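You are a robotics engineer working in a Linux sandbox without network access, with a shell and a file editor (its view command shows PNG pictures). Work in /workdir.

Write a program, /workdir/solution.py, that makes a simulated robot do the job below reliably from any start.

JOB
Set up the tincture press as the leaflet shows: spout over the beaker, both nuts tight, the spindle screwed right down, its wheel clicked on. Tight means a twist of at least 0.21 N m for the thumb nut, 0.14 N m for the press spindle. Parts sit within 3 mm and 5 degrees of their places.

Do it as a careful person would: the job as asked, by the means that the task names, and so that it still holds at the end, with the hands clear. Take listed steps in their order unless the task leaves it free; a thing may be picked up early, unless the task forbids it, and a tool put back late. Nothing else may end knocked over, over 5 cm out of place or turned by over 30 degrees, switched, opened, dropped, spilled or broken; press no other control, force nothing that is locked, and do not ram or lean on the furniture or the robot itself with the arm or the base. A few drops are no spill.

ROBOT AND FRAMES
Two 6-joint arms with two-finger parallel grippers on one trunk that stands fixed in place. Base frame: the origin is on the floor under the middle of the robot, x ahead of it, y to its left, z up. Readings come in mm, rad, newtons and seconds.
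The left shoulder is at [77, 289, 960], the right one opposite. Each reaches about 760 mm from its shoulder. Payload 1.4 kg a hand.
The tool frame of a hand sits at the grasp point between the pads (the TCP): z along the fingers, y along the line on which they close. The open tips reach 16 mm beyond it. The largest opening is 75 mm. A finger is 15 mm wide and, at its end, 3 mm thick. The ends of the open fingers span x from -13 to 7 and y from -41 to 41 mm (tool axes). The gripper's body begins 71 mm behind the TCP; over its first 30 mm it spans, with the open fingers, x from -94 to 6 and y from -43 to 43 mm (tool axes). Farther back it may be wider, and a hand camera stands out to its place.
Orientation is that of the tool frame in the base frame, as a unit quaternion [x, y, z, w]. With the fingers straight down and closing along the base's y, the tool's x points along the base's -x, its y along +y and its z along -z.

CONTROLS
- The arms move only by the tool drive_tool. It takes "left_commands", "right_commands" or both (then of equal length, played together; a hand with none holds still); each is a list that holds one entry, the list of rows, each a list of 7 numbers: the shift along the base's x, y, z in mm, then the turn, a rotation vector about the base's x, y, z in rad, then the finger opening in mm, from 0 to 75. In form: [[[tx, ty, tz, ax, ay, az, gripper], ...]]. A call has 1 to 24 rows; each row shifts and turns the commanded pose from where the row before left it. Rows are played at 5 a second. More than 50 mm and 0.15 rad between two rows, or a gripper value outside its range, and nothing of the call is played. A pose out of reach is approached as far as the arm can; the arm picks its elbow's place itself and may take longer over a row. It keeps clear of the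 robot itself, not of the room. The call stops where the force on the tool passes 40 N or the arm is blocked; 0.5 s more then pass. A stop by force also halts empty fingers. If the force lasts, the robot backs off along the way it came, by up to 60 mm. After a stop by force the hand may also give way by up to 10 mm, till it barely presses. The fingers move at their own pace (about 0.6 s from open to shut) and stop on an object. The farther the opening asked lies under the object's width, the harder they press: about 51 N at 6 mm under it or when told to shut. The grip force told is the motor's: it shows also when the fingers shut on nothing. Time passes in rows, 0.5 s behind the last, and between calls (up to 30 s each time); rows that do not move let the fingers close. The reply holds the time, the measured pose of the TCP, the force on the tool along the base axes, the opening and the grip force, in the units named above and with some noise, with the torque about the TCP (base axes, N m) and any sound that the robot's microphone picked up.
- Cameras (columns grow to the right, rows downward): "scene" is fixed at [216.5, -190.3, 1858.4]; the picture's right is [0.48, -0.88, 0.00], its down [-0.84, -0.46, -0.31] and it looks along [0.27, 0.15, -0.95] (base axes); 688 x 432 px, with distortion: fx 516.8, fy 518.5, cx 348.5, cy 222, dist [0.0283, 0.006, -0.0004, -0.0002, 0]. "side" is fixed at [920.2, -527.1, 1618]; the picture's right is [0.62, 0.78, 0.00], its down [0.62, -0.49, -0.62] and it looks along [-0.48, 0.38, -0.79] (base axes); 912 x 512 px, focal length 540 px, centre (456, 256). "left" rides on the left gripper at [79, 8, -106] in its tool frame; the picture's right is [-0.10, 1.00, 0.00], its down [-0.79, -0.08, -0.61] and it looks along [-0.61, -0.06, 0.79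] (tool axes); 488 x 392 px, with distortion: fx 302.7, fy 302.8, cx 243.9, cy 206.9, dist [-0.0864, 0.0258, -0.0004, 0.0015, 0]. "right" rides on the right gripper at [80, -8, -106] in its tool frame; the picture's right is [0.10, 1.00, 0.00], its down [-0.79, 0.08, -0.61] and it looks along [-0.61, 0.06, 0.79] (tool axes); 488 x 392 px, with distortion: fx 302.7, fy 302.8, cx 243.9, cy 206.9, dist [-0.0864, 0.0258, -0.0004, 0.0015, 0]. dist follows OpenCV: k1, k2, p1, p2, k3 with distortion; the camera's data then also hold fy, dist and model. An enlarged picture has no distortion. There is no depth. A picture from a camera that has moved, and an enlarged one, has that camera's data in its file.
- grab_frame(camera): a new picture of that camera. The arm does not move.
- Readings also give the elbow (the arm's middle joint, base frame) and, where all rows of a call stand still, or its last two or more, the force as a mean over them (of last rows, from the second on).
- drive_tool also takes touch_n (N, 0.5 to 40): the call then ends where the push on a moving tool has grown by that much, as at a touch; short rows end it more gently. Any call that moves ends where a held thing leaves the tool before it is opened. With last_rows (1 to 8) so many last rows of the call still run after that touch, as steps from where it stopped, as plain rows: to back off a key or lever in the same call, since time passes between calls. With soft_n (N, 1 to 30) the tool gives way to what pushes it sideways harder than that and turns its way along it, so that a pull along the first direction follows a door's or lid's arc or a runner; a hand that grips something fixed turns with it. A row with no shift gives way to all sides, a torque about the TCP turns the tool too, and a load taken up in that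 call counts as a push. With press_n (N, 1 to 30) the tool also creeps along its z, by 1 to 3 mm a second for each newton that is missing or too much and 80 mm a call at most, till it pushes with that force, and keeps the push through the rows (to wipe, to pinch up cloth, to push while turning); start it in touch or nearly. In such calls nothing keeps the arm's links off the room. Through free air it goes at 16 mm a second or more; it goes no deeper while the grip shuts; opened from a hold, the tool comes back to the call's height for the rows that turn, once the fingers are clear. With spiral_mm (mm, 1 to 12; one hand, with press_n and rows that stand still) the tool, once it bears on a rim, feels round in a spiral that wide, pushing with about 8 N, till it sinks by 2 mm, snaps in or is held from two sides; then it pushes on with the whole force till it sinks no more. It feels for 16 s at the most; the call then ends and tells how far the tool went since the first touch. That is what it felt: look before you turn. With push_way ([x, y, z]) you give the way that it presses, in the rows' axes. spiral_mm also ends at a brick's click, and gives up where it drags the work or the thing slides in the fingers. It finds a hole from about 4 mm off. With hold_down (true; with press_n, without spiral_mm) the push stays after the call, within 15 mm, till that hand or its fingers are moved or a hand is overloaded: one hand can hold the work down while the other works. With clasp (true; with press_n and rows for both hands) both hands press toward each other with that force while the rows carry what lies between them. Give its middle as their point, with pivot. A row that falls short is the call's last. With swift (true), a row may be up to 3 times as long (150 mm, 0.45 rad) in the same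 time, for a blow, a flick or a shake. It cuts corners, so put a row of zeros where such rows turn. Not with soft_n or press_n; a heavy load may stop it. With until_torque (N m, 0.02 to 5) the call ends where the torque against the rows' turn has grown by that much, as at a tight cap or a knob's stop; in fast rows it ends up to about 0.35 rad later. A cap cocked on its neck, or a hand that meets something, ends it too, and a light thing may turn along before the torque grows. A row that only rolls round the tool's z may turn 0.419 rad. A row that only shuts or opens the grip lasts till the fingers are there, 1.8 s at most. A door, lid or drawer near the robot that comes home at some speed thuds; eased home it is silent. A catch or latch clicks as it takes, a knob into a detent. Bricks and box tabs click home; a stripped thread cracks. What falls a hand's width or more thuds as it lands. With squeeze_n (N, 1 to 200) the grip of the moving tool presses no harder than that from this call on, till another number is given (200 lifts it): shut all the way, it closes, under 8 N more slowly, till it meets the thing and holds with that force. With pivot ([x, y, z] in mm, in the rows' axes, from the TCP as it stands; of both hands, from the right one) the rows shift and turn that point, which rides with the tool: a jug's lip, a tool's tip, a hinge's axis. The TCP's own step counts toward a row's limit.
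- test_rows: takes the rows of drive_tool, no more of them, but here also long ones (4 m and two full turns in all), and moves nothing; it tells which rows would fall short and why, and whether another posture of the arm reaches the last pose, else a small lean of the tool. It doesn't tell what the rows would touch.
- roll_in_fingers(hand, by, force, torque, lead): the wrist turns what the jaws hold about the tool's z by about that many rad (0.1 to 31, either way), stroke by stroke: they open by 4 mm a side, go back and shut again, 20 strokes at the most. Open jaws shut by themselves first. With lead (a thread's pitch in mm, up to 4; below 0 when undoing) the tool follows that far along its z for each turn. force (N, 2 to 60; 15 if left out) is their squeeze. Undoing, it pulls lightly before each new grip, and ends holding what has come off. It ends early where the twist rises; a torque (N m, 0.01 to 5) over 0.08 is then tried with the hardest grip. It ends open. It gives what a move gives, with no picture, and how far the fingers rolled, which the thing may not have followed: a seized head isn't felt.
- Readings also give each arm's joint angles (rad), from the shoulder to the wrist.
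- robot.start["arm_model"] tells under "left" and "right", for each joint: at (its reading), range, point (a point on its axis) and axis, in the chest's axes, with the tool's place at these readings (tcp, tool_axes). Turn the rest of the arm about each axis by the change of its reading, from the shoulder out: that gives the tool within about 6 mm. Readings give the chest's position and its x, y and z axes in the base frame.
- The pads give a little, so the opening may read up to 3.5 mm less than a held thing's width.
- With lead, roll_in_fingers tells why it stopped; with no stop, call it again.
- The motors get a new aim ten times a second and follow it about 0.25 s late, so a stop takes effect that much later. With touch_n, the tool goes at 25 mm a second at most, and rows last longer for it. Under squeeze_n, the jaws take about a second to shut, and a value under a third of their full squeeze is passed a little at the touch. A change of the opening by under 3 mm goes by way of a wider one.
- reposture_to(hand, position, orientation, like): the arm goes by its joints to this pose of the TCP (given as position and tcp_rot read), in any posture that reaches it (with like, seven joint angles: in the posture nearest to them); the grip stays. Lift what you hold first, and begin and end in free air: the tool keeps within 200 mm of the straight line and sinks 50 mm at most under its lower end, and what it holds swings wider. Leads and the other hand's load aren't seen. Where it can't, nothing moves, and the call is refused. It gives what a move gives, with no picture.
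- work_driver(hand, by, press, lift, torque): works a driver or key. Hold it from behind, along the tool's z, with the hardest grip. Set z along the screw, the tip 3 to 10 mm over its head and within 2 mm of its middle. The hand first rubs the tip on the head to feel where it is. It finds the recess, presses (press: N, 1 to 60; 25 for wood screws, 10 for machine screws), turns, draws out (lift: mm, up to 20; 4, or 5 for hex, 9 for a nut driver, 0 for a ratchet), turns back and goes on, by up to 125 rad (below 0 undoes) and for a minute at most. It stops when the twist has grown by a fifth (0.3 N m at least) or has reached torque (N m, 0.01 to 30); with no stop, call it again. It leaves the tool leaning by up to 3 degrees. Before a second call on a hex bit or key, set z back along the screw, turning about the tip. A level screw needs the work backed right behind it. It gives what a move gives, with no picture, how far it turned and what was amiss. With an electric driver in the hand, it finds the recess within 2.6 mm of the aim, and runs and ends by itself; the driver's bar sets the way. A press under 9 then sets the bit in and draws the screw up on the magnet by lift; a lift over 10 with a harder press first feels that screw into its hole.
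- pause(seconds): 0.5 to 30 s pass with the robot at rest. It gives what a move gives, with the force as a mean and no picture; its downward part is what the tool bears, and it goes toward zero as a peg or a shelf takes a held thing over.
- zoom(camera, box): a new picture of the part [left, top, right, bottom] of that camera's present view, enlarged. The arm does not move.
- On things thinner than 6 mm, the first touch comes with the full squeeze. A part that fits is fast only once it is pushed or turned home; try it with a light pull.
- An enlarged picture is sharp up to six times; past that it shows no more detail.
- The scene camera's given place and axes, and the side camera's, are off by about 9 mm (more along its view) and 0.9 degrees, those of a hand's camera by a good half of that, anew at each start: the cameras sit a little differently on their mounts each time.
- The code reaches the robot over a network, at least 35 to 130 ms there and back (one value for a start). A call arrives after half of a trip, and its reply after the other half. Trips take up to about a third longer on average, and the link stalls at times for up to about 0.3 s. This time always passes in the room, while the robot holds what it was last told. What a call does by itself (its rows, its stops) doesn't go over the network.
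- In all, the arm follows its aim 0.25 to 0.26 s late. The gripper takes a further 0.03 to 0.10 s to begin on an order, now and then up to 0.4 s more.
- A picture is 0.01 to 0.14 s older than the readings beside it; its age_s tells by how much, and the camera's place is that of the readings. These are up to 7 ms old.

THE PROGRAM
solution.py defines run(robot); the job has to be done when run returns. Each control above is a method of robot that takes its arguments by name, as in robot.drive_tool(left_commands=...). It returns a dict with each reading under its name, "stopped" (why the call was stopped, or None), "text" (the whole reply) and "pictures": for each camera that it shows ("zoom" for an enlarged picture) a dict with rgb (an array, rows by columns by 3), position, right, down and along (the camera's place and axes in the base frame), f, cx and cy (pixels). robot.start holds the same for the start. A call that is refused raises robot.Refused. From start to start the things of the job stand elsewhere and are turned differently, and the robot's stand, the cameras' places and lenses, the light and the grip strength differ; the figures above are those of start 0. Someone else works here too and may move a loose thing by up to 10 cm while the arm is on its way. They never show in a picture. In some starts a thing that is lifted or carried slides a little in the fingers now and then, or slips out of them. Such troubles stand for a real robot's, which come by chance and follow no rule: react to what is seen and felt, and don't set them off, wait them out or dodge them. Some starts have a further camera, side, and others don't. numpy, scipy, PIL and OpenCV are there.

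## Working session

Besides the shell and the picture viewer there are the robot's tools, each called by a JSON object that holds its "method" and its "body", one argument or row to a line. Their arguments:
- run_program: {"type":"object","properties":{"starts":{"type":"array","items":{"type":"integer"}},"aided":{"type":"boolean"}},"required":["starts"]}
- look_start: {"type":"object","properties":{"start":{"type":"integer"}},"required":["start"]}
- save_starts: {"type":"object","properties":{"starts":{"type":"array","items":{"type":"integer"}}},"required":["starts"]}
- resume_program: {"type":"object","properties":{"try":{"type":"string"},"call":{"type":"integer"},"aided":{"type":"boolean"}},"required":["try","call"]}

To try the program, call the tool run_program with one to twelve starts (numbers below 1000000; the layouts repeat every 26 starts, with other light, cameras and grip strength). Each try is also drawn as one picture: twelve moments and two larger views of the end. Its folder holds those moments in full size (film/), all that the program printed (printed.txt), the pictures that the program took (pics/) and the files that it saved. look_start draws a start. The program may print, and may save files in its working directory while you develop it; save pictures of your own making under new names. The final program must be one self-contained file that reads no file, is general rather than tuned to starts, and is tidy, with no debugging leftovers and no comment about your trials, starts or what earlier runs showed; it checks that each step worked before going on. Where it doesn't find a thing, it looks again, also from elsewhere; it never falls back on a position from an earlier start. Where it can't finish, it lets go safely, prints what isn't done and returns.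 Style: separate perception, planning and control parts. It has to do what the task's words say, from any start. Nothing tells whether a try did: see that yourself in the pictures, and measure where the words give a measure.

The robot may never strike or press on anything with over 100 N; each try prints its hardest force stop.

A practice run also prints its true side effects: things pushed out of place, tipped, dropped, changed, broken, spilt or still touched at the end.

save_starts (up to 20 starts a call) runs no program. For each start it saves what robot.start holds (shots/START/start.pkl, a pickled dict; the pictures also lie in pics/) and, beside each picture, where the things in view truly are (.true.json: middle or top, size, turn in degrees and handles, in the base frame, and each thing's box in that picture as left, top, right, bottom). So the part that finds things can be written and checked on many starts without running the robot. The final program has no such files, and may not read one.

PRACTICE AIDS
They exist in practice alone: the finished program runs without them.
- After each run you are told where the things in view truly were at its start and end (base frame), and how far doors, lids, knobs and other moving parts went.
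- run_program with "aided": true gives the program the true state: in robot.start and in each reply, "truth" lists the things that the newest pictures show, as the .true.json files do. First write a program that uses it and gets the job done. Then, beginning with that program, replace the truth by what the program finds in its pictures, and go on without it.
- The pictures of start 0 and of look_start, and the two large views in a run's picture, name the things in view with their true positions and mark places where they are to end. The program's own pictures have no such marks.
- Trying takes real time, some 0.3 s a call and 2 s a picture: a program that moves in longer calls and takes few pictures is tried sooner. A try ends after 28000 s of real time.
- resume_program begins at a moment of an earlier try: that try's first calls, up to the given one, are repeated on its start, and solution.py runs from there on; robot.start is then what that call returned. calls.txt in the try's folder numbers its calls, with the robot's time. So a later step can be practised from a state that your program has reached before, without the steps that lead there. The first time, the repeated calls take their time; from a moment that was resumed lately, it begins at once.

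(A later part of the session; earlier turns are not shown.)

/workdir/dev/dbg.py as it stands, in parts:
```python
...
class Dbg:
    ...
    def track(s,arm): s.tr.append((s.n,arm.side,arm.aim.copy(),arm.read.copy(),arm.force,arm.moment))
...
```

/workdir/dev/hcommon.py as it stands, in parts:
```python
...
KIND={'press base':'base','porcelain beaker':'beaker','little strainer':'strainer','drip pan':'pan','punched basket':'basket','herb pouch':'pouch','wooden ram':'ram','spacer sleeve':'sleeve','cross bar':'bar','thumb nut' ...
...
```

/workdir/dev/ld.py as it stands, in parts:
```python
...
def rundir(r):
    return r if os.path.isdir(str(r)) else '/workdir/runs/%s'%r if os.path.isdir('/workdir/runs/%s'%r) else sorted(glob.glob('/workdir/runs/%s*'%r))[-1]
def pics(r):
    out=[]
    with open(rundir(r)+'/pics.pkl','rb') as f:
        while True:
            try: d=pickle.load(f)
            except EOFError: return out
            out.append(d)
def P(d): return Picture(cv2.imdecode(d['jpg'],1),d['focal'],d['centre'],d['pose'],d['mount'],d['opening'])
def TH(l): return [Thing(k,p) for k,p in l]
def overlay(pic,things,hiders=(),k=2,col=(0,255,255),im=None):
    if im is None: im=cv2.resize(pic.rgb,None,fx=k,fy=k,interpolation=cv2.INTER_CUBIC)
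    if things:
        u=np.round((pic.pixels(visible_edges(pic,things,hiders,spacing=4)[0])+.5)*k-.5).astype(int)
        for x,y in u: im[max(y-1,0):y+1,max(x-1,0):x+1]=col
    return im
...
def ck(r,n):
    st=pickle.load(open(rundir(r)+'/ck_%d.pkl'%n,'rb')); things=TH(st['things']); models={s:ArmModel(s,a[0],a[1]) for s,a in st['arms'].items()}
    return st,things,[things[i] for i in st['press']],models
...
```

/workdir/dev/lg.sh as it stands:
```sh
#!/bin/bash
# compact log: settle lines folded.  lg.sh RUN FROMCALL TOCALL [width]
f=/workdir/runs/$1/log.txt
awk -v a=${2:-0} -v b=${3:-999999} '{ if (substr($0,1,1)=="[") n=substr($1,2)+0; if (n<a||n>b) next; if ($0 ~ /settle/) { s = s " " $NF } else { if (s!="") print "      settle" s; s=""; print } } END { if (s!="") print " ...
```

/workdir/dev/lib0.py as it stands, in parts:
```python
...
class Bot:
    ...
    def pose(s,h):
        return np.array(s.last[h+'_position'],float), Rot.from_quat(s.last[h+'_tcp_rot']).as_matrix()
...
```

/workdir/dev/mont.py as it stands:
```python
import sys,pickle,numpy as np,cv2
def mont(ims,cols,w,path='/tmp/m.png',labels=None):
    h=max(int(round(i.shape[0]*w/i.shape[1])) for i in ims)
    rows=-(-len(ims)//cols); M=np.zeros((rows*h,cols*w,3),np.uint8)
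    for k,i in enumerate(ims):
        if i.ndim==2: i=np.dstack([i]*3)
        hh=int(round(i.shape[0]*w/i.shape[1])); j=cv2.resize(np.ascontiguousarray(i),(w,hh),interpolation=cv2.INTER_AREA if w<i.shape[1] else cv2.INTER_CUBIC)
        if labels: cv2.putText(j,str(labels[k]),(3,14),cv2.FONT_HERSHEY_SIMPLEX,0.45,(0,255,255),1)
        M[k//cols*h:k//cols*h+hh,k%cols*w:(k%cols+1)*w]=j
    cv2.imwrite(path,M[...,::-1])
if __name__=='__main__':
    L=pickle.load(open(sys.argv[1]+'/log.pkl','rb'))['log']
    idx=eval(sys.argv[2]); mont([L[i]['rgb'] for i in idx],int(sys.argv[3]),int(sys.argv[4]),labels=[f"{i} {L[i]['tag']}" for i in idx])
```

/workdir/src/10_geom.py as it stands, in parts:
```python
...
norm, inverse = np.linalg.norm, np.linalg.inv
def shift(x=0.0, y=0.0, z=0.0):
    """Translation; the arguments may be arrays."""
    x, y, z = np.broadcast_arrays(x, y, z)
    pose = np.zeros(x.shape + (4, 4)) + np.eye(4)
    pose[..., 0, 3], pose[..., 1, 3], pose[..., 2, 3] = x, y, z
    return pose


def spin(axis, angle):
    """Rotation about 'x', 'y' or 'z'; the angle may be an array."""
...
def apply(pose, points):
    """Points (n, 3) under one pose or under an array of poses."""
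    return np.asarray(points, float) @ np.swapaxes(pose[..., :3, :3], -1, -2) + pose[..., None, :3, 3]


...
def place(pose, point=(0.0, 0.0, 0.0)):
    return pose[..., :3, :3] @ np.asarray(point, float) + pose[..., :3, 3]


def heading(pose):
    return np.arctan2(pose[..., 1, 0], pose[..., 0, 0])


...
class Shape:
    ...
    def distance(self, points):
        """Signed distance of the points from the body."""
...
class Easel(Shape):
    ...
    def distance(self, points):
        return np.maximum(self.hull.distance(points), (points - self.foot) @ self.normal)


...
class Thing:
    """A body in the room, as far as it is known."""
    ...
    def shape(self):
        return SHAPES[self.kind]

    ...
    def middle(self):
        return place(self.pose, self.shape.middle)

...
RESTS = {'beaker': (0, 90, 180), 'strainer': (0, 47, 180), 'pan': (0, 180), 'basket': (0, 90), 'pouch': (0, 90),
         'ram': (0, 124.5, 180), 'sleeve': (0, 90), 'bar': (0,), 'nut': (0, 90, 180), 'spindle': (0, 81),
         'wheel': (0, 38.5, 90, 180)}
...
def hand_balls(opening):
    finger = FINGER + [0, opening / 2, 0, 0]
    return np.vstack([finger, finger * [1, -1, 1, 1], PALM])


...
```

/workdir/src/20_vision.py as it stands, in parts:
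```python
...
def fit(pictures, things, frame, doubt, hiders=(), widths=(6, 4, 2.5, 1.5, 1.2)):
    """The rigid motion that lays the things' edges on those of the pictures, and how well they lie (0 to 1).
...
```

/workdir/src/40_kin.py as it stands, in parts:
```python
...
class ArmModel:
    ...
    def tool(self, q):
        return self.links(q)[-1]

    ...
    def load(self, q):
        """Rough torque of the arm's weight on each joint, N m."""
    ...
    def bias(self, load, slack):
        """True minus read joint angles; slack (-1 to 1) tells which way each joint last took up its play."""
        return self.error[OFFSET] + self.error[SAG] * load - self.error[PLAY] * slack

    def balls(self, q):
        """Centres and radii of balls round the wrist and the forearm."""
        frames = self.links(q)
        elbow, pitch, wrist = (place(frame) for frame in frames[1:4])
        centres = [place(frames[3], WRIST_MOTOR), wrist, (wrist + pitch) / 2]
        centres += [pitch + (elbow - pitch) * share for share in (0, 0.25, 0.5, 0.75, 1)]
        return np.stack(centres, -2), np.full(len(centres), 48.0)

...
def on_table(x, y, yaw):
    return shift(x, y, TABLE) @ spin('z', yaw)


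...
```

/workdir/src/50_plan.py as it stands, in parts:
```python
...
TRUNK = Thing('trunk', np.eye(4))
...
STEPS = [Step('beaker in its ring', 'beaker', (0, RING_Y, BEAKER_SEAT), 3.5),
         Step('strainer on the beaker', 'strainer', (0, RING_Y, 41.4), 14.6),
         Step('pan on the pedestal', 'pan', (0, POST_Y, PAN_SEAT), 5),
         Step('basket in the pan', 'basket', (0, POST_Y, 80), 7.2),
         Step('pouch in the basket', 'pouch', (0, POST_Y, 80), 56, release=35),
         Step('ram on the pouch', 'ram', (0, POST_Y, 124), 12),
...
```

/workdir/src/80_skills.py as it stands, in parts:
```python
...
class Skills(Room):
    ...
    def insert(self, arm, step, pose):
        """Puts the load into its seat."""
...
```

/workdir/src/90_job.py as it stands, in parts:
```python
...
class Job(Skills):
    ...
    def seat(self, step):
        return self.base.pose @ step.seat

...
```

```bash
cd /workdir; dev/lg.sh 028_start5 258 284 190; python3 dev/ld.py 028_start5 "57,58,60,61,62,64" 3 600; grep -h "DONE beaker\|DONE strainer" runs/02[5-8]*/log.txt | sed -E 's/ +/ /g' | cut -d' ' -f4,5,9-20 | cut -c1-120 | head -60
```

```text
[258 t653] take strainer left cost 1.78 tilt -30.00 open 65 back [0. 0. 45.]
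[261 t660] inspect strainer 0.56 shift [-2.5 2. 0.4] at [491.8 238.9 759.9] lean 1.58 TRUE [477, 233, 759] [748, 771] y20 t0 #54
[263 t662] between 0.52 [-12.2 10.6 -0.1 -0.9 -0.5 0.]
 settle 2.15 0.60
[265 t666] width 46.10 47
[267 t667] load 0.48 [-5.4 7. 3. 0.4 0. -0.7] w 46.10 #55
[267 t667] bring 6.31 0.00
[270 t673] load 0.50 [6.4 -2.5 -3.7 0.1 -0.1 -0.3] w 46.10 #56
[271 t673] press 0.50 drift [4.4 9.9 -6.2 0.3 0.6 0.2] ['#57', '#58']
 settle 1.27 2.03 0.58
[274 t677] hover [-1.1 3.9 -2.1 -0.4 0.1 19.9]
[275 t678] entered [-4.9 3. -0.5 -0.4 -0.8 11.7]
[276 t679] lowered [-7.3 6.5 -0.6 -1.1 -1.5 0.9] [2.8 -1.5 2.6]
[277 t679] load 0.53 [2.7 18.7 -1.7 -0.2 -0. 0.] w 46.10 #59
[278 t679] press 0.53 drift [0.3 8.3 -3.8 -0.4 0.7 -0.7] ['#60', '#61']
[278 t679] inserted [8.9 -6.3 -3. -0.3 -1.5 1.9]
[283 t684] press 0.54 drift [3.2 -1. -6.9 -0.7 0.7 0.8] ['#62', '#63']
[283 t684] placed 0.59 [11.1 -20. -0.2 -0.3 -1.4 1.2] TRUE [462, -119, 793] [782, 805] y-15 t0 #64
[283 t684] DONE strainer on the beaker TRUE [462, -119, 793] [782, 805] y-15 t0 want [477.5 -112.5 792.9]
[283 t684] CHECKPOINT strainer 283 cpu 422
[283 t684] transfer pan to [458.1 25.6 740.] lean 0.00
[283 t684] take pan left cost 4.45 tilt -45.00 open 19.50 back [0. 0. 45.]
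DONE beaker TRUE [351, -139, 775] [754, 796] y72 t0 want [ 347. -135.4
DONE strainer TRUE [351, -141, 793] [782, 805] y31 t0 want [ 347. -135.4
DONE beaker TRUE [469, 37, 775] [754, 796] y53 t0 want [476.2 40.3 775.
DONE strainer TRUE [468, 37, 793] [782, 805] y-173 t0 want [476.2 40.3 792.9]
DONE beaker TRUE [401, -103, 775] [754, 796] y74 t0 want [ 386.9 -104.3
DONE strainer TRUE [403, -101, 793] [782, 805] y-170 t0 want [ 386.9 -104.3
DONE beaker TRUE [394, -144, 775] [754, 796] y137 t0 want [ 412.2 -141.4
DONE strainer TRUE [396, -147, 793] [782, 805] y-9 t0 want [ 412.2 -141.4
DONE beaker TRUE [519, 147, 775] [754, 796] y39 t0 want [521. 141.3 775.
DONE strainer TRUE [519, 146, 793] [782, 805] y3 t0 want [521. 141.4 792.9]
DONE beaker TRUE [382, -160, 775] [754, 796] y-146 t0 want [ 385.2 -157.2
DONE strainer TRUE [383, -161, 793] [782, 805] y-64 t0 want [ 385.2 -157.2
DONE beaker TRUE [455, -132, 775] [754, 796] y-16 t0 want [ 441.3 -135.9
DONE strainer TRUE [456, -132, 793] [782, 805] y-67 t0 want [ 441.3 -135.9
DONE beaker TRUE [334, -71, 775] [754, 796] y146 t0 want [336.6 -73.2 775.
DONE strainer TRUE [336, -67, 793] [782, 805] y-114 t0 want [336.6 -73.2 792.9]
DONE beaker TRUE [274, 38, 775] [754, 796] y-108 t0 want [267.6 33.7 775.
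DONE strainer TRUE [274, 37, 793] [782, 805] y-38 t0 want [267.6 33.7 792.9]
DONE beaker TRUE [348, 438, 775] [754, 796] y80 t0 want [353.4 442.7 775.
DONE strainer TRUE [348, 438, 793] [782, 805] y-48 t0 want [353.4 442.7 792.9]
DONE beaker TRUE [349, -83, 775] [754, 796] y-54 t0 want [352. -87.4 775.
DONE strainer TRUE [350, -84, 793] [782, 805] y-145 t0 want [351.9 -87.4 792.9]
DONE beaker TRUE [369, 32, 775] [754, 796] y-55 t0 want [361.4 27.6 775.
DONE strainer TRUE [368, 33, 793] [782, 805] y-161 t0 want [361.4 27.6 792.9]
DONE beaker TRUE [473, -9, 775] [754, 796] y163 t0 want [463.9 -13.3 775.
DONE strainer TRUE [473, -9, 793] [782, 805] y136 t0 want [463.9 -13.3 792.9]
DONE beaker TRUE [458, -115, 775] [754, 796] y-169 t0 want [ 477.5 -112.5
DONE strainer TRUE [462, -119, 793] [782, 805] y-15 t0 want [ 477.5 -112.5
DONE beaker TRUE [333, 18, 775] [754, 796] y-104 t0 want [332.8 24.2 775.
DONE strainer TRUE [332, 17, 793] [782, 805] y-141 t0 want [332.8 24.3 792.9]
```

View /tmp/m.png

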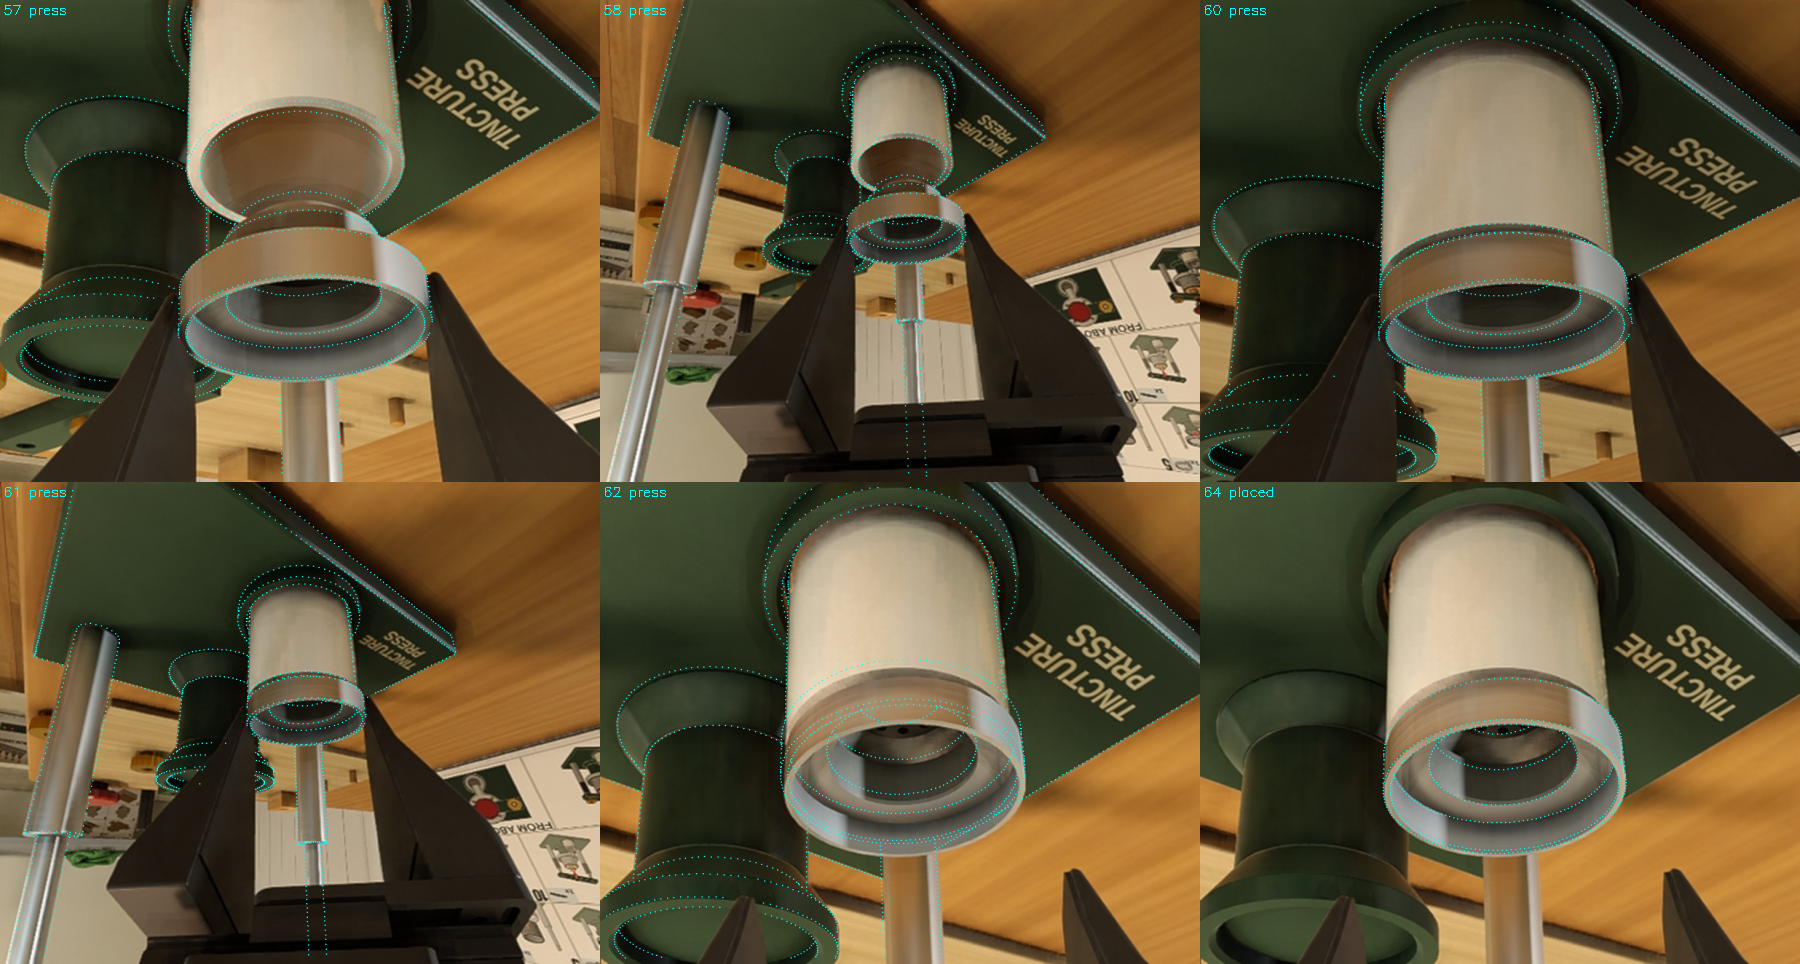

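```bash
cd /workdir; cat > dev/judge.py <<'E'
# offsets of the parts from their places, by the last truth seen: judge.py 'runs/028*'
from ld import *
exec(open('/workdir/dev/hcommon.py').read().split('def from_truth')[0])
def offsets(truths):
    base=[t for t in truths if t['name']=='press base'][-1]; B=on_table(*base['centre'][:2],np.radians(base['yaw'])); out={}
    for t in truths:
        k=KIND.get(t['name'])
        if k in RESTS:
            p=shift(*t['centre'][:2],t['foot_top_z'][0])@spin('z',np.radians(t['yaw']))@shift(y=12.3*(k=='pan')); l=inverse(B)@p
            s=min((s for s in STEPS if s.kind==k),key=lambda s:norm(place(l)-place(s.seat))); d=place(l)-place(s.seat)
            if norm(d)<25: out[s.name]=(k,d,np.degrees(heading(l)),t['tilt'])
    return out
if __name__=='__main__':
  for r in sorted(glob.glob(sys.argv[1])):
    if not os.path.exists(r+'/pics.pkl'): continue
    T=[t for d in pics(r) for t in d['truth'] or []]
    if not T: continue
    o=offsets(T); print(r[5:],' '.join('%s %.1f%s'%(k[:4],norm(d[:2]),('/z%.0f'%d[2] if abs(d[2])>1.5 else '')+('/y%.0f'%y if k=='pan' else '')+('/t%d'%t if t>1 else '')) for k,d,y,t in (o[s.name] for s in STEPS if s.name in o)))
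E
python3 dev/judge.py 'runs/02[4-8]*'
```

```text
024_start1 beak 1.0 stra 2.1 pan 1.7/y-1 bask 1.1 pouc 1.3 ram 1.1 slee 1.5 slee 0.6 bar 1.1 nut 1.1 nut 0.6 spin 1.1 whee 8.0/z-15/t34
024_start13 stra 7.2/z15/t126
024_start52 beak 1.2 stra 4.8 pan 0.8/y1
026_start10 
026_start2 beak 1.2 stra 1.3 pan 1.0/y-5 bask 2.2 pouc 3.4 ram 1.2 slee 0.2 slee 0.7 bar 0.8 nut 0.2 nut 0.5 spin 0.8 whee 1.1
026_start3 beak 0.1 stra 1.1 pan 1.0/y0 bask 1.2 pouc 0.7 ram 1.2 slee 0.3 slee 0.3 bar 1.2 nut 1.3 nut 0.3 spin 1.2 whee 1.2
026_start4 beak 1.4 stra 4.8 pan 0.4/y-0 bask 0.6 pouc 2.3 ram 0.6 slee 1.0 slee 0.8 bar 0.4 nut 0.6 nut 9.6/z22/t2
026_start5 beak 0.3 stra 3.6 pan 0.4/y-0 bask 1.3 pouc 3.4 ram 1.3 slee 1.3
026_start6 beak 0.1 stra 0.1 pan 1.3/y0 bask 0.3 pouc 1.2 ram 0.3 slee 0.7 slee 0.3 bar 0.7 nut 0.3 nut 0.3 spin 0.7 whee 0.7
026_start7 beak 1.2 stra 2.6 pan 1.0/y1 bask 1.8 pouc 1.9 ram 1.0 slee 0.1 slee 1.3 bar 0.6 nut 0.9 nut 1.3 spin 0.6 whee 0.6
026_start9 beak 0.3 stra 1.2 pan 0.8/y-0 bask 4.3/z24/t2
028_start0 beak 0.5 stra 4.0 pan 0.3/y-1
028_start1 beak 1.2 stra 1.0 pan 0.9/y1 bask 1.1 pouc 2.2 ram 2.2 slee 1.1 slee 0.6 bar 0.2 nut 1.1 nut 0.6
028_start10 beak 1.6 stra 1.2 pan 1.2/y1 bask 2.7 pouc 2.5 ram 1.8 slee 0.5 slee 0.5 bar 0.5 nut 0.5
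028_start11 beak 1.1 stra 1.1 pan 0.7/y-0 bask 1.5 pouc 2.4 ram 1.5 slee 0.4 slee 0.4 bar 0.7 nut 0.6 nut 0.4 spin 0.7 whee 0.7
028_start12 beak 0.8 stra 2.2 pan 0.6/y0 bask 0.2 pouc 1.1 ram 0.2 slee 0.4 slee 0.1 bar 0.2 nut 0.4 nut 1.0 spin 0.2 whee 0.2
028_start13 beak 1.0 stra 1.9 pan 1.1/y2 bask 1.7 pouc 1.7 ram 3.0 slee 0.5 slee 0.6/t180 bar 0.8 nut 0.5 nut 1.3 spin 0.8 whee 0.8
028_start5 beak 1.3 stra 4.8 pan 1.3/y3 bask 0.8 pouc 2.0 ram 1.1 slee 1.0 slee 1.2 bar 1.1 nut 1.0 nut 0.7 spin 1.1 whee 1.1
028_start8 beak 1.3 stra 1.3 pan 0.9/y-0 bask 1.3 pouc 1.3 ram 2.1 slee 0.9 slee 0.6 bar 0.9 nut 0.7 nut 0.6 spin 0.9 whee 0.9
```

```bash
cd /workdir; cat > /tmp/c.py <<'E'
import sys; sys.path.insert(0,'/workdir/dev')
from judge import *
kind=sys.argv[1]; step=[s for s in STEPS if s.kind==kind][0]
for r in sorted(glob.glob('runs/02[4-8]*')):
    if not os.path.exists(r+'/pics.pkl'): continue
    L=pics(r); T=[t for d in L for t in d['truth'] or []]
    ds=[d for d in L if d['tag']=='placed' and d['things'][0][0]==kind]
    if not ds or not T: continue
    d=ds[-1]; o=offsets(T).get(step.name)
    if not o: continue
    pic=P(d); th=TH(d['things'])[0]; hid=TH(d['hiders']); seat=hid[0].pose@step.seat
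    top=(0,0,th.shape.height); p=place(inverse(seat)@th.pose,top); e=place(inverse(seat),pic.eye); ray=(p-e)/norm(p-e)
    proj=p-ray*(p[2]-top[2])/ray[2]
    g=Thing(kind,seat@shift(*proj[:2])); mv,sc=fit([pic],[g],g.pose,[1e-4]*2+[.05,3,3,.01],hid,(4,2.5,1.5,1.2)); c=place(inverse(seat)@mv@g.pose)
    a=ray[:2]/norm(ray[:2]); B=np.array([a,[-a[1],a[0]]])
    print(r[5:],'ray %.2f'%ray[2],'true',B@o[1][:2],'free',B@p[:2],'%.1f'%(p[2]-top[2]),'proj',B@proj[:2],'con',B@c[:2],'%.2f'%sc)
E
for k in strainer pouch ram basket; do echo $k; python3 /tmp/c.py $k; done
```

```text
strainer
024_start1 ray -0.90 true [-0.79 -1.99] free [-1.36 -1.22] 1.4 proj [-0.67 -1.22] con [-0.86 -1.22] 0.59
024_start13 ray -0.89 true [ 0.12 -7.24] free [-1.77  0.29] 1.7 proj [-0.87  0.29] con [-1.19  0.34] 0.52
024_start52 ray -0.56 true [4.76 0.12] free [1.5  0.35] 1.2 proj [3.25 0.35] con [3.09 0.38] 0.52
026_start2 ray -0.99 true [-1.23  0.32] free [-1.76  0.21] 1.6 proj [-1.51  0.21] con [-1.63  0.26] 0.66
026_start3 ray -0.95 true [-0.68  0.85] free [-0.59  0.92] 1.7 proj [-0.01  0.92] con [-0.19  0.93] 0.64
026_start4 ray -0.60 true [ 4.79 -0.64] free [ 1.91 -0.56] 0.4 proj [ 2.49 -0.56] con [ 2.87 -0.57] 0.59
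026_start5 ray -0.57 true [ 3.55 -0.59] free [ 1.29 -0.09] 1.2 proj [ 2.94 -0.09] con [ 2.97 -0.02] 0.46
026_start6 ray -0.94 true [-0.13  0.05] free [-0.62  0.33] 1.4 proj [-0.11  0.33] con [-0.27  0.34] 0.62
026_start7 ray -0.87 true [ 2.14 -1.42] free [ 1.05 -0.76] 1.5 proj [ 1.92 -0.76] con [ 1.71 -0.71] 0.61
026_start9 ray -0.94 true [ 1.23 -0.02] free [1.39 0.23] 2.2 proj [2.16 0.23] con [1.83 0.33] 0.56
028_start0 ray -0.40 true [3.71 1.4 ] free [2.72 1.24] 0.3 proj [3.33 1.24] con [3.36 1.25] 0.64
028_start1 ray -0.87 true [-0.03  1.01] free [-1.24  0.82] 1.1 proj [-0.62  0.82] con [-0.78  0.85] 0.60
028_start10 ray -0.95 true [-1.18 -0.04] free [-0.78  0.16] 2.4 proj [0.03 0.16] con [-0.41  0.26] 0.49
028_start11 ray -0.94 true [0.7  0.87] free [0.42 0.12] 1.5 proj [1.   0.12] con [0.8  0.13] 0.64
028_start12 ray -0.89 true [ 2.18 -0.08] free [-0.45  0.48] 1.6 proj [0.41 0.48] con [0.13 0.54] 0.50
028_start13 ray -0.73 true [-1.74 -0.78] free [-1.35 -0.64] 1.5 proj [ 0.03 -0.64] con [-0.66 -0.64] 0.47
028_start5 ray -0.55 true [4.67 0.93] free [1.47 1.14] 1.2 proj [3.34 1.14] con [3.19 1.17] 0.47
028_start8 ray -0.86 true [-1.18  0.46] free [-0.21 -0.86] 1.5 proj [ 0.69 -0.86] con [ 0.5  -0.85] 0.57
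pouch
024_start1 ray -1.00 true [-1.32 -0.26] free [1.26 0.79] 1.1 proj [1.34 0.79] con [1.38 0.81] 0.54
026_start2 ray -0.90 true [-2.18  2.66] free [-1.42  0.78] 0.1 proj [-1.37  0.78] con [-1.33  0.89] 0.46
026_start3 ray -0.91 true [-0.56 -0.48] free [-1.67  1.67] 0.2 proj [-1.58  1.67] con [-1.17  1.89] 0.53
026_start4 ray -0.91 true [ 2.18 -0.59] free [-0.42 -2.68] 0.9 proj [ 0.01 -2.68] con [ 0.03 -2.58] 0.50
026_start5 ray -0.96 true [-1.9   2.77] free [-2.28  2.2 ] 1.2 proj [-1.91  2.2 ] con [-2.06  2.19] 0.57
026_start6 ray -0.89 true [ 0.8  -0.84] free [-0.83  0.25] 0.9 proj [-0.39  0.25] con [-0.29  0.36] 0.47
026_start7 ray -0.99 true [ 0.84 -1.71] free [ 0.54 -0.05] 1.0 proj [ 0.69 -0.05] con [ 0.69 -0.27] 0.60
028_start1 ray -0.69 true [-1.03 -1.97] free [-0.31 -1.62] 0.5 proj [ 0.22 -1.62] con [ 0.29 -1.53] 0.55
028_start10 ray -0.90 true [-1.93 -1.65] free [ 0.61 -1.18] -3.3 proj [-0.98 -1.18] con [-0.25 -1.98] 0.37
028_start11 ray -0.97 true [-2.27 -0.62] free [-2.38 -1.46] 0.4 proj [-2.28 -1.46] con [-2.4  -1.08] 0.45
028_start12 ray -0.92 true [-0.32  1.09] free [-0.67  0.83] 1.6 proj [0.02 0.83] con [0.24 0.76] 0.47
028_start13 ray -0.99 true [-1.16 -1.18] free [-0.07 -2.44] 1.4 proj [ 0.14 -2.44] con [-0.12 -2.29] 0.59
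028_start5 ray -0.81 true [ 0.23 -1.95] free [-0.47 -0.33] -1.0 proj [-1.19 -0.33] con [-1.63 -0.86] 0.53
028_start8 ray -0.89 true [1.25 0.51] free [-0.08 -0.66] 0.8 proj [ 0.32 -0.66] con [ 0.21 -0.65] 0.53
ram
024_start1 ray -0.99 true [-0.96  0.5 ] free [0.09 1.06] 1.7 proj [0.37 1.06] con [-0.05  1.02] 0.64
026_start2 ray -0.86 true [-1.18  0.38] free [-2.35 -0.14] 1.9 proj [-1.19 -0.14] con [-1.29  0.08] 0.57
026_start3 ray -0.49 true [0.64 0.97] free [-0.78  0.16] 2.0 proj [2.69 0.16] con [ 1.54 -0.12] 0.49
026_start4 ray -0.59 true [0.54 0.36] free [-0.58 -0.74] 1.8 proj [ 1.87 -0.74] con [ 1.19 -1.17] 0.51
026_start5 ray -0.74 true [ 0.81 -0.96] free [-0.85  0.03] 0.7 proj [-0.24  0.03] con [-0.3   0.06] 0.68
026_start6 ray -0.86 true [-0.3   0.05] free [-0.33  0.08] 1.9 proj [0.79 0.08] con [0.37 0.11] 0.58
026_start7 ray -0.86 true [-0.57 -0.83] free [-1.28 -0.79] 2.1 proj [-0.03 -0.79] con [-0.25 -0.71] 0.65
028_start1 ray -0.88 true [-0.94 -2.01] free [ 0.01 -0.44] 1.4 proj [ 0.77 -0.44] con [ 0.52 -0.67] 0.64
028_start10 ray -0.85 true [-1.71 -0.66] free [-1.96 -0.93] 3.2 proj [ 0.05 -0.93] con [-0.07 -1.14] 0.55
028_start11 ray -0.74 true [ 1.42 -0.29] free [-0.53  0.19] 1.8 proj [1.06 0.19] con [0.78 0.18] 0.58
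028_start12 ray -0.88 true [-0.24 -0.03] free [-0.67 -0.02] 2.1 proj [ 0.47 -0.02] con [ 0.31 -0.04] 0.61
028_start13 ray -0.87 true [ 3.  -0.1] free [ 0.63 -0.52] 0.9 proj [ 1.16 -0.52] con [ 1.02 -0.19] 0.68
028_start5 ray -0.93 true [1.03 0.38] free [-0.14 -0.8 ] 1.5 proj [ 0.46 -0.8 ] con [ 0.33 -0.84] 0.66
028_start8 ray -0.84 true [-1.    1.89] free [-0.91  0.96] 1.0 proj [-0.25  0.96] con [-0.32  0.94] 0.75
basket
024_start1 ray -0.88 true [-0.25 -1.05] free [-0.19 -0.69] 0.8 proj [ 0.26 -0.69] con [ 0.13 -0.68] 0.66
026_start2 ray -0.72 true [0.18 2.22] free [-1.81  1.01] 2.7 proj [0.85 1.01] con [-0.23  0.94] 0.55
026_start3 ray -0.87 true [-0.54  1.03] free [-1.07 -0.66] 0.6 proj [-0.74 -0.66] con [-0.85 -0.6 ] 0.67
026_start4 ray -0.52 true [0.43 0.48] free [ 0.29 -0.25] 0.9 proj [ 1.71 -0.25] con [ 0.9  -0.29] 0.49
026_start5 ray -0.72 true [ 0.23 -1.28] free [ 0.15 -0.67] -0.4 proj [-0.24 -0.67] con [ 0.03 -0.72] 0.59
026_start6 ray -0.85 true [-0.28  0.12] free [-1.31  0.77] 1.4 proj [-0.41  0.77] con [-0.77  0.7 ] 0.59
026_start7 ray -1.00 true [ 1.3  -1.23] free [-0.68  0.54] 1.4 proj [-0.59  0.54] con [-0.39  0.37] 0.64
026_start9 ray -0.39 true [ 0.59 -4.25] free [-0.77  0.07] 0.5 proj [0.29 0.07] con [ 1.3  -0.25] 0.60
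028_start1 ray -0.88 true [-0.22 -1.06] free [ 0.09 -0.45] -0.7 proj [-0.29 -0.45] con [-0.06 -0.54] 0.70
028_start10 ray -0.99 true [ 0.51 -2.67] free [-0.4  -0.75] -0.5 proj [-0.49 -0.75] con [-0.32 -0.79] 0.55
028_start11 ray -0.99 true [-0.54 -1.35] free [-0.74  1.08] 1.5 proj [-0.52  1.08] con [-0.81  0.8 ] 0.63
028_start12 ray -0.87 true [-0.24 -0.03] free [ 0.08 -0.08] 1.1 proj [ 0.67 -0.08] con [ 0.42 -0.1 ] 0.65
028_start13 ray -0.53 true [1.39 0.96] free [1.18 0.39] 0.8 proj [2.39 0.39] con [2.01 0.54] 0.49
028_start5 ray -0.75 true [0.73 0.18] free [0.44 0.37] 1.6 proj [1.88 0.37] con [1.23 0.43] 0.53
028_start8 ray -0.84 true [-0.16  1.34] free [-0.22  0.24] 1.6 proj [0.82 0.24] con [0.39 0.33] 0.63
```

```bash
cd /workdir; cat > /tmp/d.py <<'E'
import sys; sys.path.insert(0,'/workdir/dev')
from ld import *
def look(run,n,side,calls):
    st,things,press,models=ck(run,n); tr=pickle.load(open(rundir(run)+'/track.pkl','rb')); m=models[side]
    for t in tr:
        if t[1]==side and t[0] in calls:
            q=t[3]+m.bias(m.load(t[3]),0); c,r=m.balls(q); hb=hand_balls(18); c=np.vstack([c,apply(m.tool(q),hb[-4:,:3])]); r=np.r_[r,hb[-4:,3]]
            print(t[0],q.round(2),'tool',place(m.tool(q)).round(),'z',m.tool(q)[:3,2].round(2),'x',m.tool(q)[:3,0].round(2),'F',t[4])
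            for th in things+[TRUNK]:
                d=th.shape.distance(apply(inverse(th.pose),c))-r
                if d.min()<40: print('    ',th.kind,th.middle.round(),d.round())
            print('     floor',(c[:,2]-r-740).round())
look('028_start13',83,'left',range(76,86)); look('028_start5',145,'right',range(138,148))
E
python3 /tmp/d.py; dev/lg.sh 028_start5 136 146 200;  dev/lg.sh 028_start13 70 79 200
```

```text
76 [ 0.48  0.54  2.07 -0.52  1.29 -0.14] tool [494.  31. 856.] z [ 0.62 -0.62 -0.47] x [-0.34  0.33 -0.88] F [ 0.9 -0.2  2.1]
     basket [421. 183. 768.] [197. 133. 151. 171. 223. 278. 336. 395.  69.  56.  24. 133.]
     floor [247. 186. 204. 222. 266. 311. 356. 401. 118. 105.  72. 186.]
78 [ 0.52  0.75  1.85 -0.52  1.33 -0.12] tool [526.  -4. 823.] z [ 0.62 -0.62 -0.48] x [-0.33  0.34 -0.88] F [-5.5  3.9  1.9]
     base [471.  29. 834.] [ 66.  37.  49.  71. 120. 176. 235. 296.  59.  59.  28.  38.]
     basket [421. 183. 768.] [180. 114. 124. 139. 186. 236. 291. 347.  65.  54.  29. 108.]
     floor [214. 153. 171. 189. 234. 278. 323. 368.  85.  72.  39. 154.]
85 [ 0.69  0.62  1.92 -0.49  1.68  0.05] tool [489. -38. 857.] z [ 0.75 -0.48 -0.46] x [-0.38  0.27 -0.89] F [ 1.   0.4 -3.2]
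     base [471.  29. 834.] [ 58.   4.  37.  73. 135. 198. 261. 324.  22.  26.  18.  14.]
     floor [247. 185. 202. 220. 262. 304. 346. 388. 117. 104.  71. 186.]
138 [ 0.58  0.51  2.04 -0.3   2.29  0.49] tool [ 507. -120.  858.] z [ 0.85 -0.23 -0.47] x [-0.46  0.12 -0.88] F [ 3.9  4.  -2.2]
     floor [242. 187. 211. 234. 276. 318. 361. 403. 120. 107.  74. 188.]
140 [ 0.5   0.7   1.92 -0.4   2.23  0.43] tool [ 550. -134.  821.] z [ 0.85 -0.23 -0.48] x [-0.46  0.12 -0.88] F [-4.7 -1.8  2.3]
     base [ 486. -132.  834.] [ 72.  35.  34.  48.  94. 149. 207. 268.  58.  58.  26.  36.]
     beaker [460. -29. 761.] [167. 118. 148. 180. 240. 301. 362. 424.  66.  60.  40. 121.]
     floor [207. 151. 173. 195. 240. 285. 331. 376.  83.  70.  38. 152.]
147 [ 0.36  0.54  2.05 -0.48  1.98  0.23] tool [ 556. -177.  857.] z [ 0.88 -0.1  -0.47] x [-0.47  0.05 -0.88] F [-0.6 -0.6 -3. ]
     base [ 486. -132.  834.] [ 65.   1.  24.  54. 116. 178. 240. 303.  12.  15.   4.   6.]
     floor [246. 185. 204. 223. 267. 311. 355. 399. 118. 105.  72. 186.]
[136 t343] sight right 0.62 [1.3 -3.9 -2.1 1.6 0.6 1.1] #26
[136 t343] found beaker 0.91 [460. -29. 761.] l0 of ['beaker'] #27
[136 t343] drag right [-0. -60. 0.] from [485.7 -132.3 740.] -155.38 to [489.5 -169.9 740.] -173.20
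[139 t360] press 0.58 drift [-1.3 4.9 3.4 1.8 -0.4 -1.1] ['#28']
[141 t364] post width 17.80
[142 t367] TEXT the right wrist leant on something, up to 7 N
[142 t367] TROUBLE the right wrist leant on something, up to 7 N
[143 t368] TEXT the right wrist leant on something, up to 9 N
[143 t368] reset aim True [8.6 2.8 -3.3 2.3 -24.7 -26.1]
[144 t369] TEXT the right wrist leant on something, up to 6 N
[144 t369] TROUBLE the right wrist leant on something, up to 6 N
[145 t370] reset aim True [0.6 -0.2 -0.6 1.7 -0.2 -0.9]
[145 t370] CHECKPOINT setback 145 cpu 318
[145 t370] SETBACK the right arm was stopped: leant on something
[70 t202] down [391.1 -255.9 759.] [-4.4 -1.9 -0.2 0.4 -1.1 0.5]
[74 t216] drag left [-84.9 -84.9 0.] from [470.8 28.9 740.] 175.52 to [419.1 -25.7 740.] 139.92
[77 t223] press 0.57 drift [4.6 9.8 4.7 0.9 -2.1 -2.5] ['#18']
[79 t228] post width 17.90
```

```bash
cd /workdir; grep -h "drag\|STOP\|check press\|SETBACK" runs/028_start11/log.txt | sed -E 's/ +/ /g' | cut -c1-150 | head -32; echo;  grep -h "drag\|STOP\|SETBACK" runs/028_start0/log.txt | sed -E 's/ +/ /g' | cut -c1-150 | head -24
```

```text
[82 t214 r1262] drag left [-86.6 -50. 0. ] from [468.8 -43.7 740. ] -98.44 to [ 401. -102.7 740. ] -82.14
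[88 t230 r1285] dragged [36.1 62.9 1.2] [10.6 16.9 -1.1]
[90 t237 r1295] dragged [-16.4 37.2 -0.7] [ 1.5 26. 7.3]
[104 t248 r1359] check press 0.74 [ -0.2 0.1 184.4 -0.4 14. -0.2] #19
[119 t332 r1475] drag left [-10.4 -38.6 0. ] from [413.3 -60.2 740. ] -61.38 to [408.3 -98.4 740. ] -57.24
[125 t346 r1490] STOP drive_tool stopped in row 12 (left hand): the force on the tool passed its limit at 40 N (the readings are from after the stop);
[140 t358 r1560] check press 0.75 [-0.2 -0. 9.5 -3.1 0.4 -0.2] #25
[155 t442 r1676] drag left [-10.4 -38.6 0. ] from [413.7 -60.4 740. ] -61.58 to [408.5 -98.5 740. ] -57.48
[161 t456 r1691] dragged [11. 32.4 -3.6] [-15.4 27.2 16.3]
[162 t459 r1695] STOP drive_tool stopped in row 13 (left hand): the force on the tool passed its limit at 40 N (the readings are from after the stop);
[177 t471 r1752] check press 0.74 [-0.1 0.1 17.5 -4.1 -0.2 -0.2] #31
[192 t554 r1848] drag left [-10.4 -38.6 0. ] from [414. -60.5 740. ] -61.84 to [408.8 -98.7 740. ] -57.79
[198 t567 r1863] STOP drive_tool stopped in row 12 (left hand): the force on the tool passed its limit at 40 N (the readings are from after the stop);
[213 t579 r1912] check press 0.74 [-0.1 0.1 7.3 -2.8 0.7 -0.2] #37
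[228 t660 r1996] drag left [-10.4 -38.6 0. ] from [414.5 -61.1 740. ] -62.07 to [409.3 -99.4 740. ] -58.07
[234 t674 r2014] dragged [11.7 31.6 -4.1] [-11.1 23.7 16. ]
[235 t677 r2019] STOP drive_tool stopped in row 15 (left hand): the force on the tool passed its limit at 40 N (the readings are from after the stop);
[250 t689 r2079] check press 0.74 [-0.2 -0. 15.7 -5.7 -0.1 -0.2] #43
[282 t799 r2236] drag left [-77.3 -20.7 0. ] from [417.2 -63.7 740. ] -63.82 to [369.5 -77.6 740. ] -39.92
[287 t816 r2257] dragged [13.3 21.6 -0.6] [14.9 3.7 -9.2]
[288 t819 r2262] dragged [-3.9 18.4 -0.6] [12.4 7.4 -4. ]
[302 t829 r2317] check press 0.70 [-0.2 0. 68.6 4.9 7.7 -0.3] #52
[346 t972 r2524] SETBACK the strainer is not where it was
[356 t978 r2561] check press 0.71 [-0.3 0. 3.1 0.3 0.3 -0.2] #69
[584 t1412 r3367] STOP drive_tool stopped in row 12 (right hand): it sank and bears again, or is held from two sides; the commanded pose is now the me
[778 t1764 r4070] STOP drive_tool stopped in row 11 (right hand): the torque grew by the amount asked; the commanded pose is now the measured one
[906 t2001 r4622] STOP drive_tool stopped in row 8 (left hand): the torque grew by the amount asked; the commanded pose is now the measured one
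[1023 t2202 r4949] STOP drive_tool stopped in row 3 (right hand): the torque grew by the amount asked; the commanded pose is now the measured one

[78 t217 r1261] drag right [-193.2 51.8 0. ] from [542.9 -10.3 740. ] -81.41 to [414.4 52.8 740. ] -28.17
[85 t240 r1298] STOP drive_tool stopped in row 19 (right hand): the held thing left the tool; the commanded pose is now the measured one
[113 t322 r1473] drag right [-115.9 31.1 0. ] from [477.5 6.6 740. ] -41.11 to [385.7 54.7 740. ] -17.88
[118 t343 r1498] dragged [ 44.9 -37.3 1.3] [18. -1.7 -5.5]
[119 t345 r1501] STOP drive_tool stopped in row 8 (right hand): the held thing left the tool; the commanded pose is now the measured one
[148 t427 r1661] drag right [-69.3 40. 0. ] from [444.4 17.8 740. ] -20.50 to [380. 63. 740.] -15.00
[153 t448 r1680] dragged [ 37. -26.8 -1.4] [15.7 -3.3 -5.9]
[154 t453 r1688] dragged [ 20.4 -24.5 -1.9] [ 12.2 -16.5 1.5]
[183 t538 r1829] drag right [-28.3 28.3 0. ] from [394.8 21.4 740. ] -29.62 to [368.4 51.1 740. ] -27.72
[188 t556 r1846] dragged [ 23.6 -23.4 -0.8] [ 2.4 -17.9 7.4]
[189 t560 r1850] dragged [ 19.5 -16.4 -0.3] [ 4.1 -22.2 8.1]
[190 t564 r1856] dragged [ 13.6 -10.3 0.2] [ 0.2 -30. 12.9]
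[216 t643 r1988] drag right [ 0. 40. 0.] from [371.9 17.3 740. ] -42.84 to [366.9 55.5 740. ] -46.96
[222 t663 r2011] dragged [ 15.1 -17.4 -0.1] [ -8.3 -21.6 12.4]
[223 t665 r2016] dragged [22. -4.5 -0.8] [ -8.6 -20.8 10.5]
[225 t668 r2019] STOP drive_tool stopped in row 1 (right hand): the force on the tool passed its limit at 40 N (the readings are from after the stop);
[267 t780 r2218] drag right [ -0. -120. 0.] from [372.3 28.3 740. ] -46.50 to [394.1 -61.6 740. ] -75.83
[272 t796 r2239] STOP drive_tool stopped in row 24 (right hand): the held thing left the tool; the commanded pose is now the measured one
[273 t796 r2240] STOP reposture_to stopped (right hand): the held thing left the tool; the commanded pose is now the measured one
[302 t887 r2384] drag left [-15.5 -58. 0. ] from [375.4 -20.5 740. ] -74.71 to [362.1 -78.9 740. ] -72.90
[308 t900 r2402] dragged [27. 45.5 -7.5] [-1.5 23.7 9.7]
[309 t906 r2409] dragged [27.2 -2.9 -3.2] [ 2.9 21.8 4.9]
[414 t1096 r2723] SETBACK the beaker does not go in
[508 t1241 r2992] SETBACK the beaker does not go in
```

```bash
cd /workdir; cat > /tmp/e.py <<'E'
import sys; sys.path.insert(0,'/workdir/dev')
from ld import *
ims=[]
for run,n,idx in (('028_start11',None,[0,19,52]),('028_start0',None,[0,24,48])):
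    L=pics(run); cks=sorted(int(f.split('ck_')[1][:-4]) for f in glob.glob(rundir(run)+'/ck_*')); st,things,press,models=ck(run,cks[0])
    tops=[i for i,d in enumerate(L) if d['tag'] in('top','press') and d['mount'] is None]; print(tops)
    for i in [tops[0],tops[1],tops[4]]:
        d=L[i]; ims.append(overlay(P(d),TH(d['things'])+[t for t in things if t.kind=='board']*(i>0)))
mont(ims,3,660)
E
python3 /tmp/e.py
```

```text
[0, 19, 25, 31, 37, 43, 52, 69, 70]
[0, 19, 25, 31, 37, 43, 52, 58, 85, 108, 131, 134, 135, 167, 171, 173, 205, 209, 223, 224, 227, 228, 231, 232, 235, 236, 239, 240, 244, 246, 247, 248]
```

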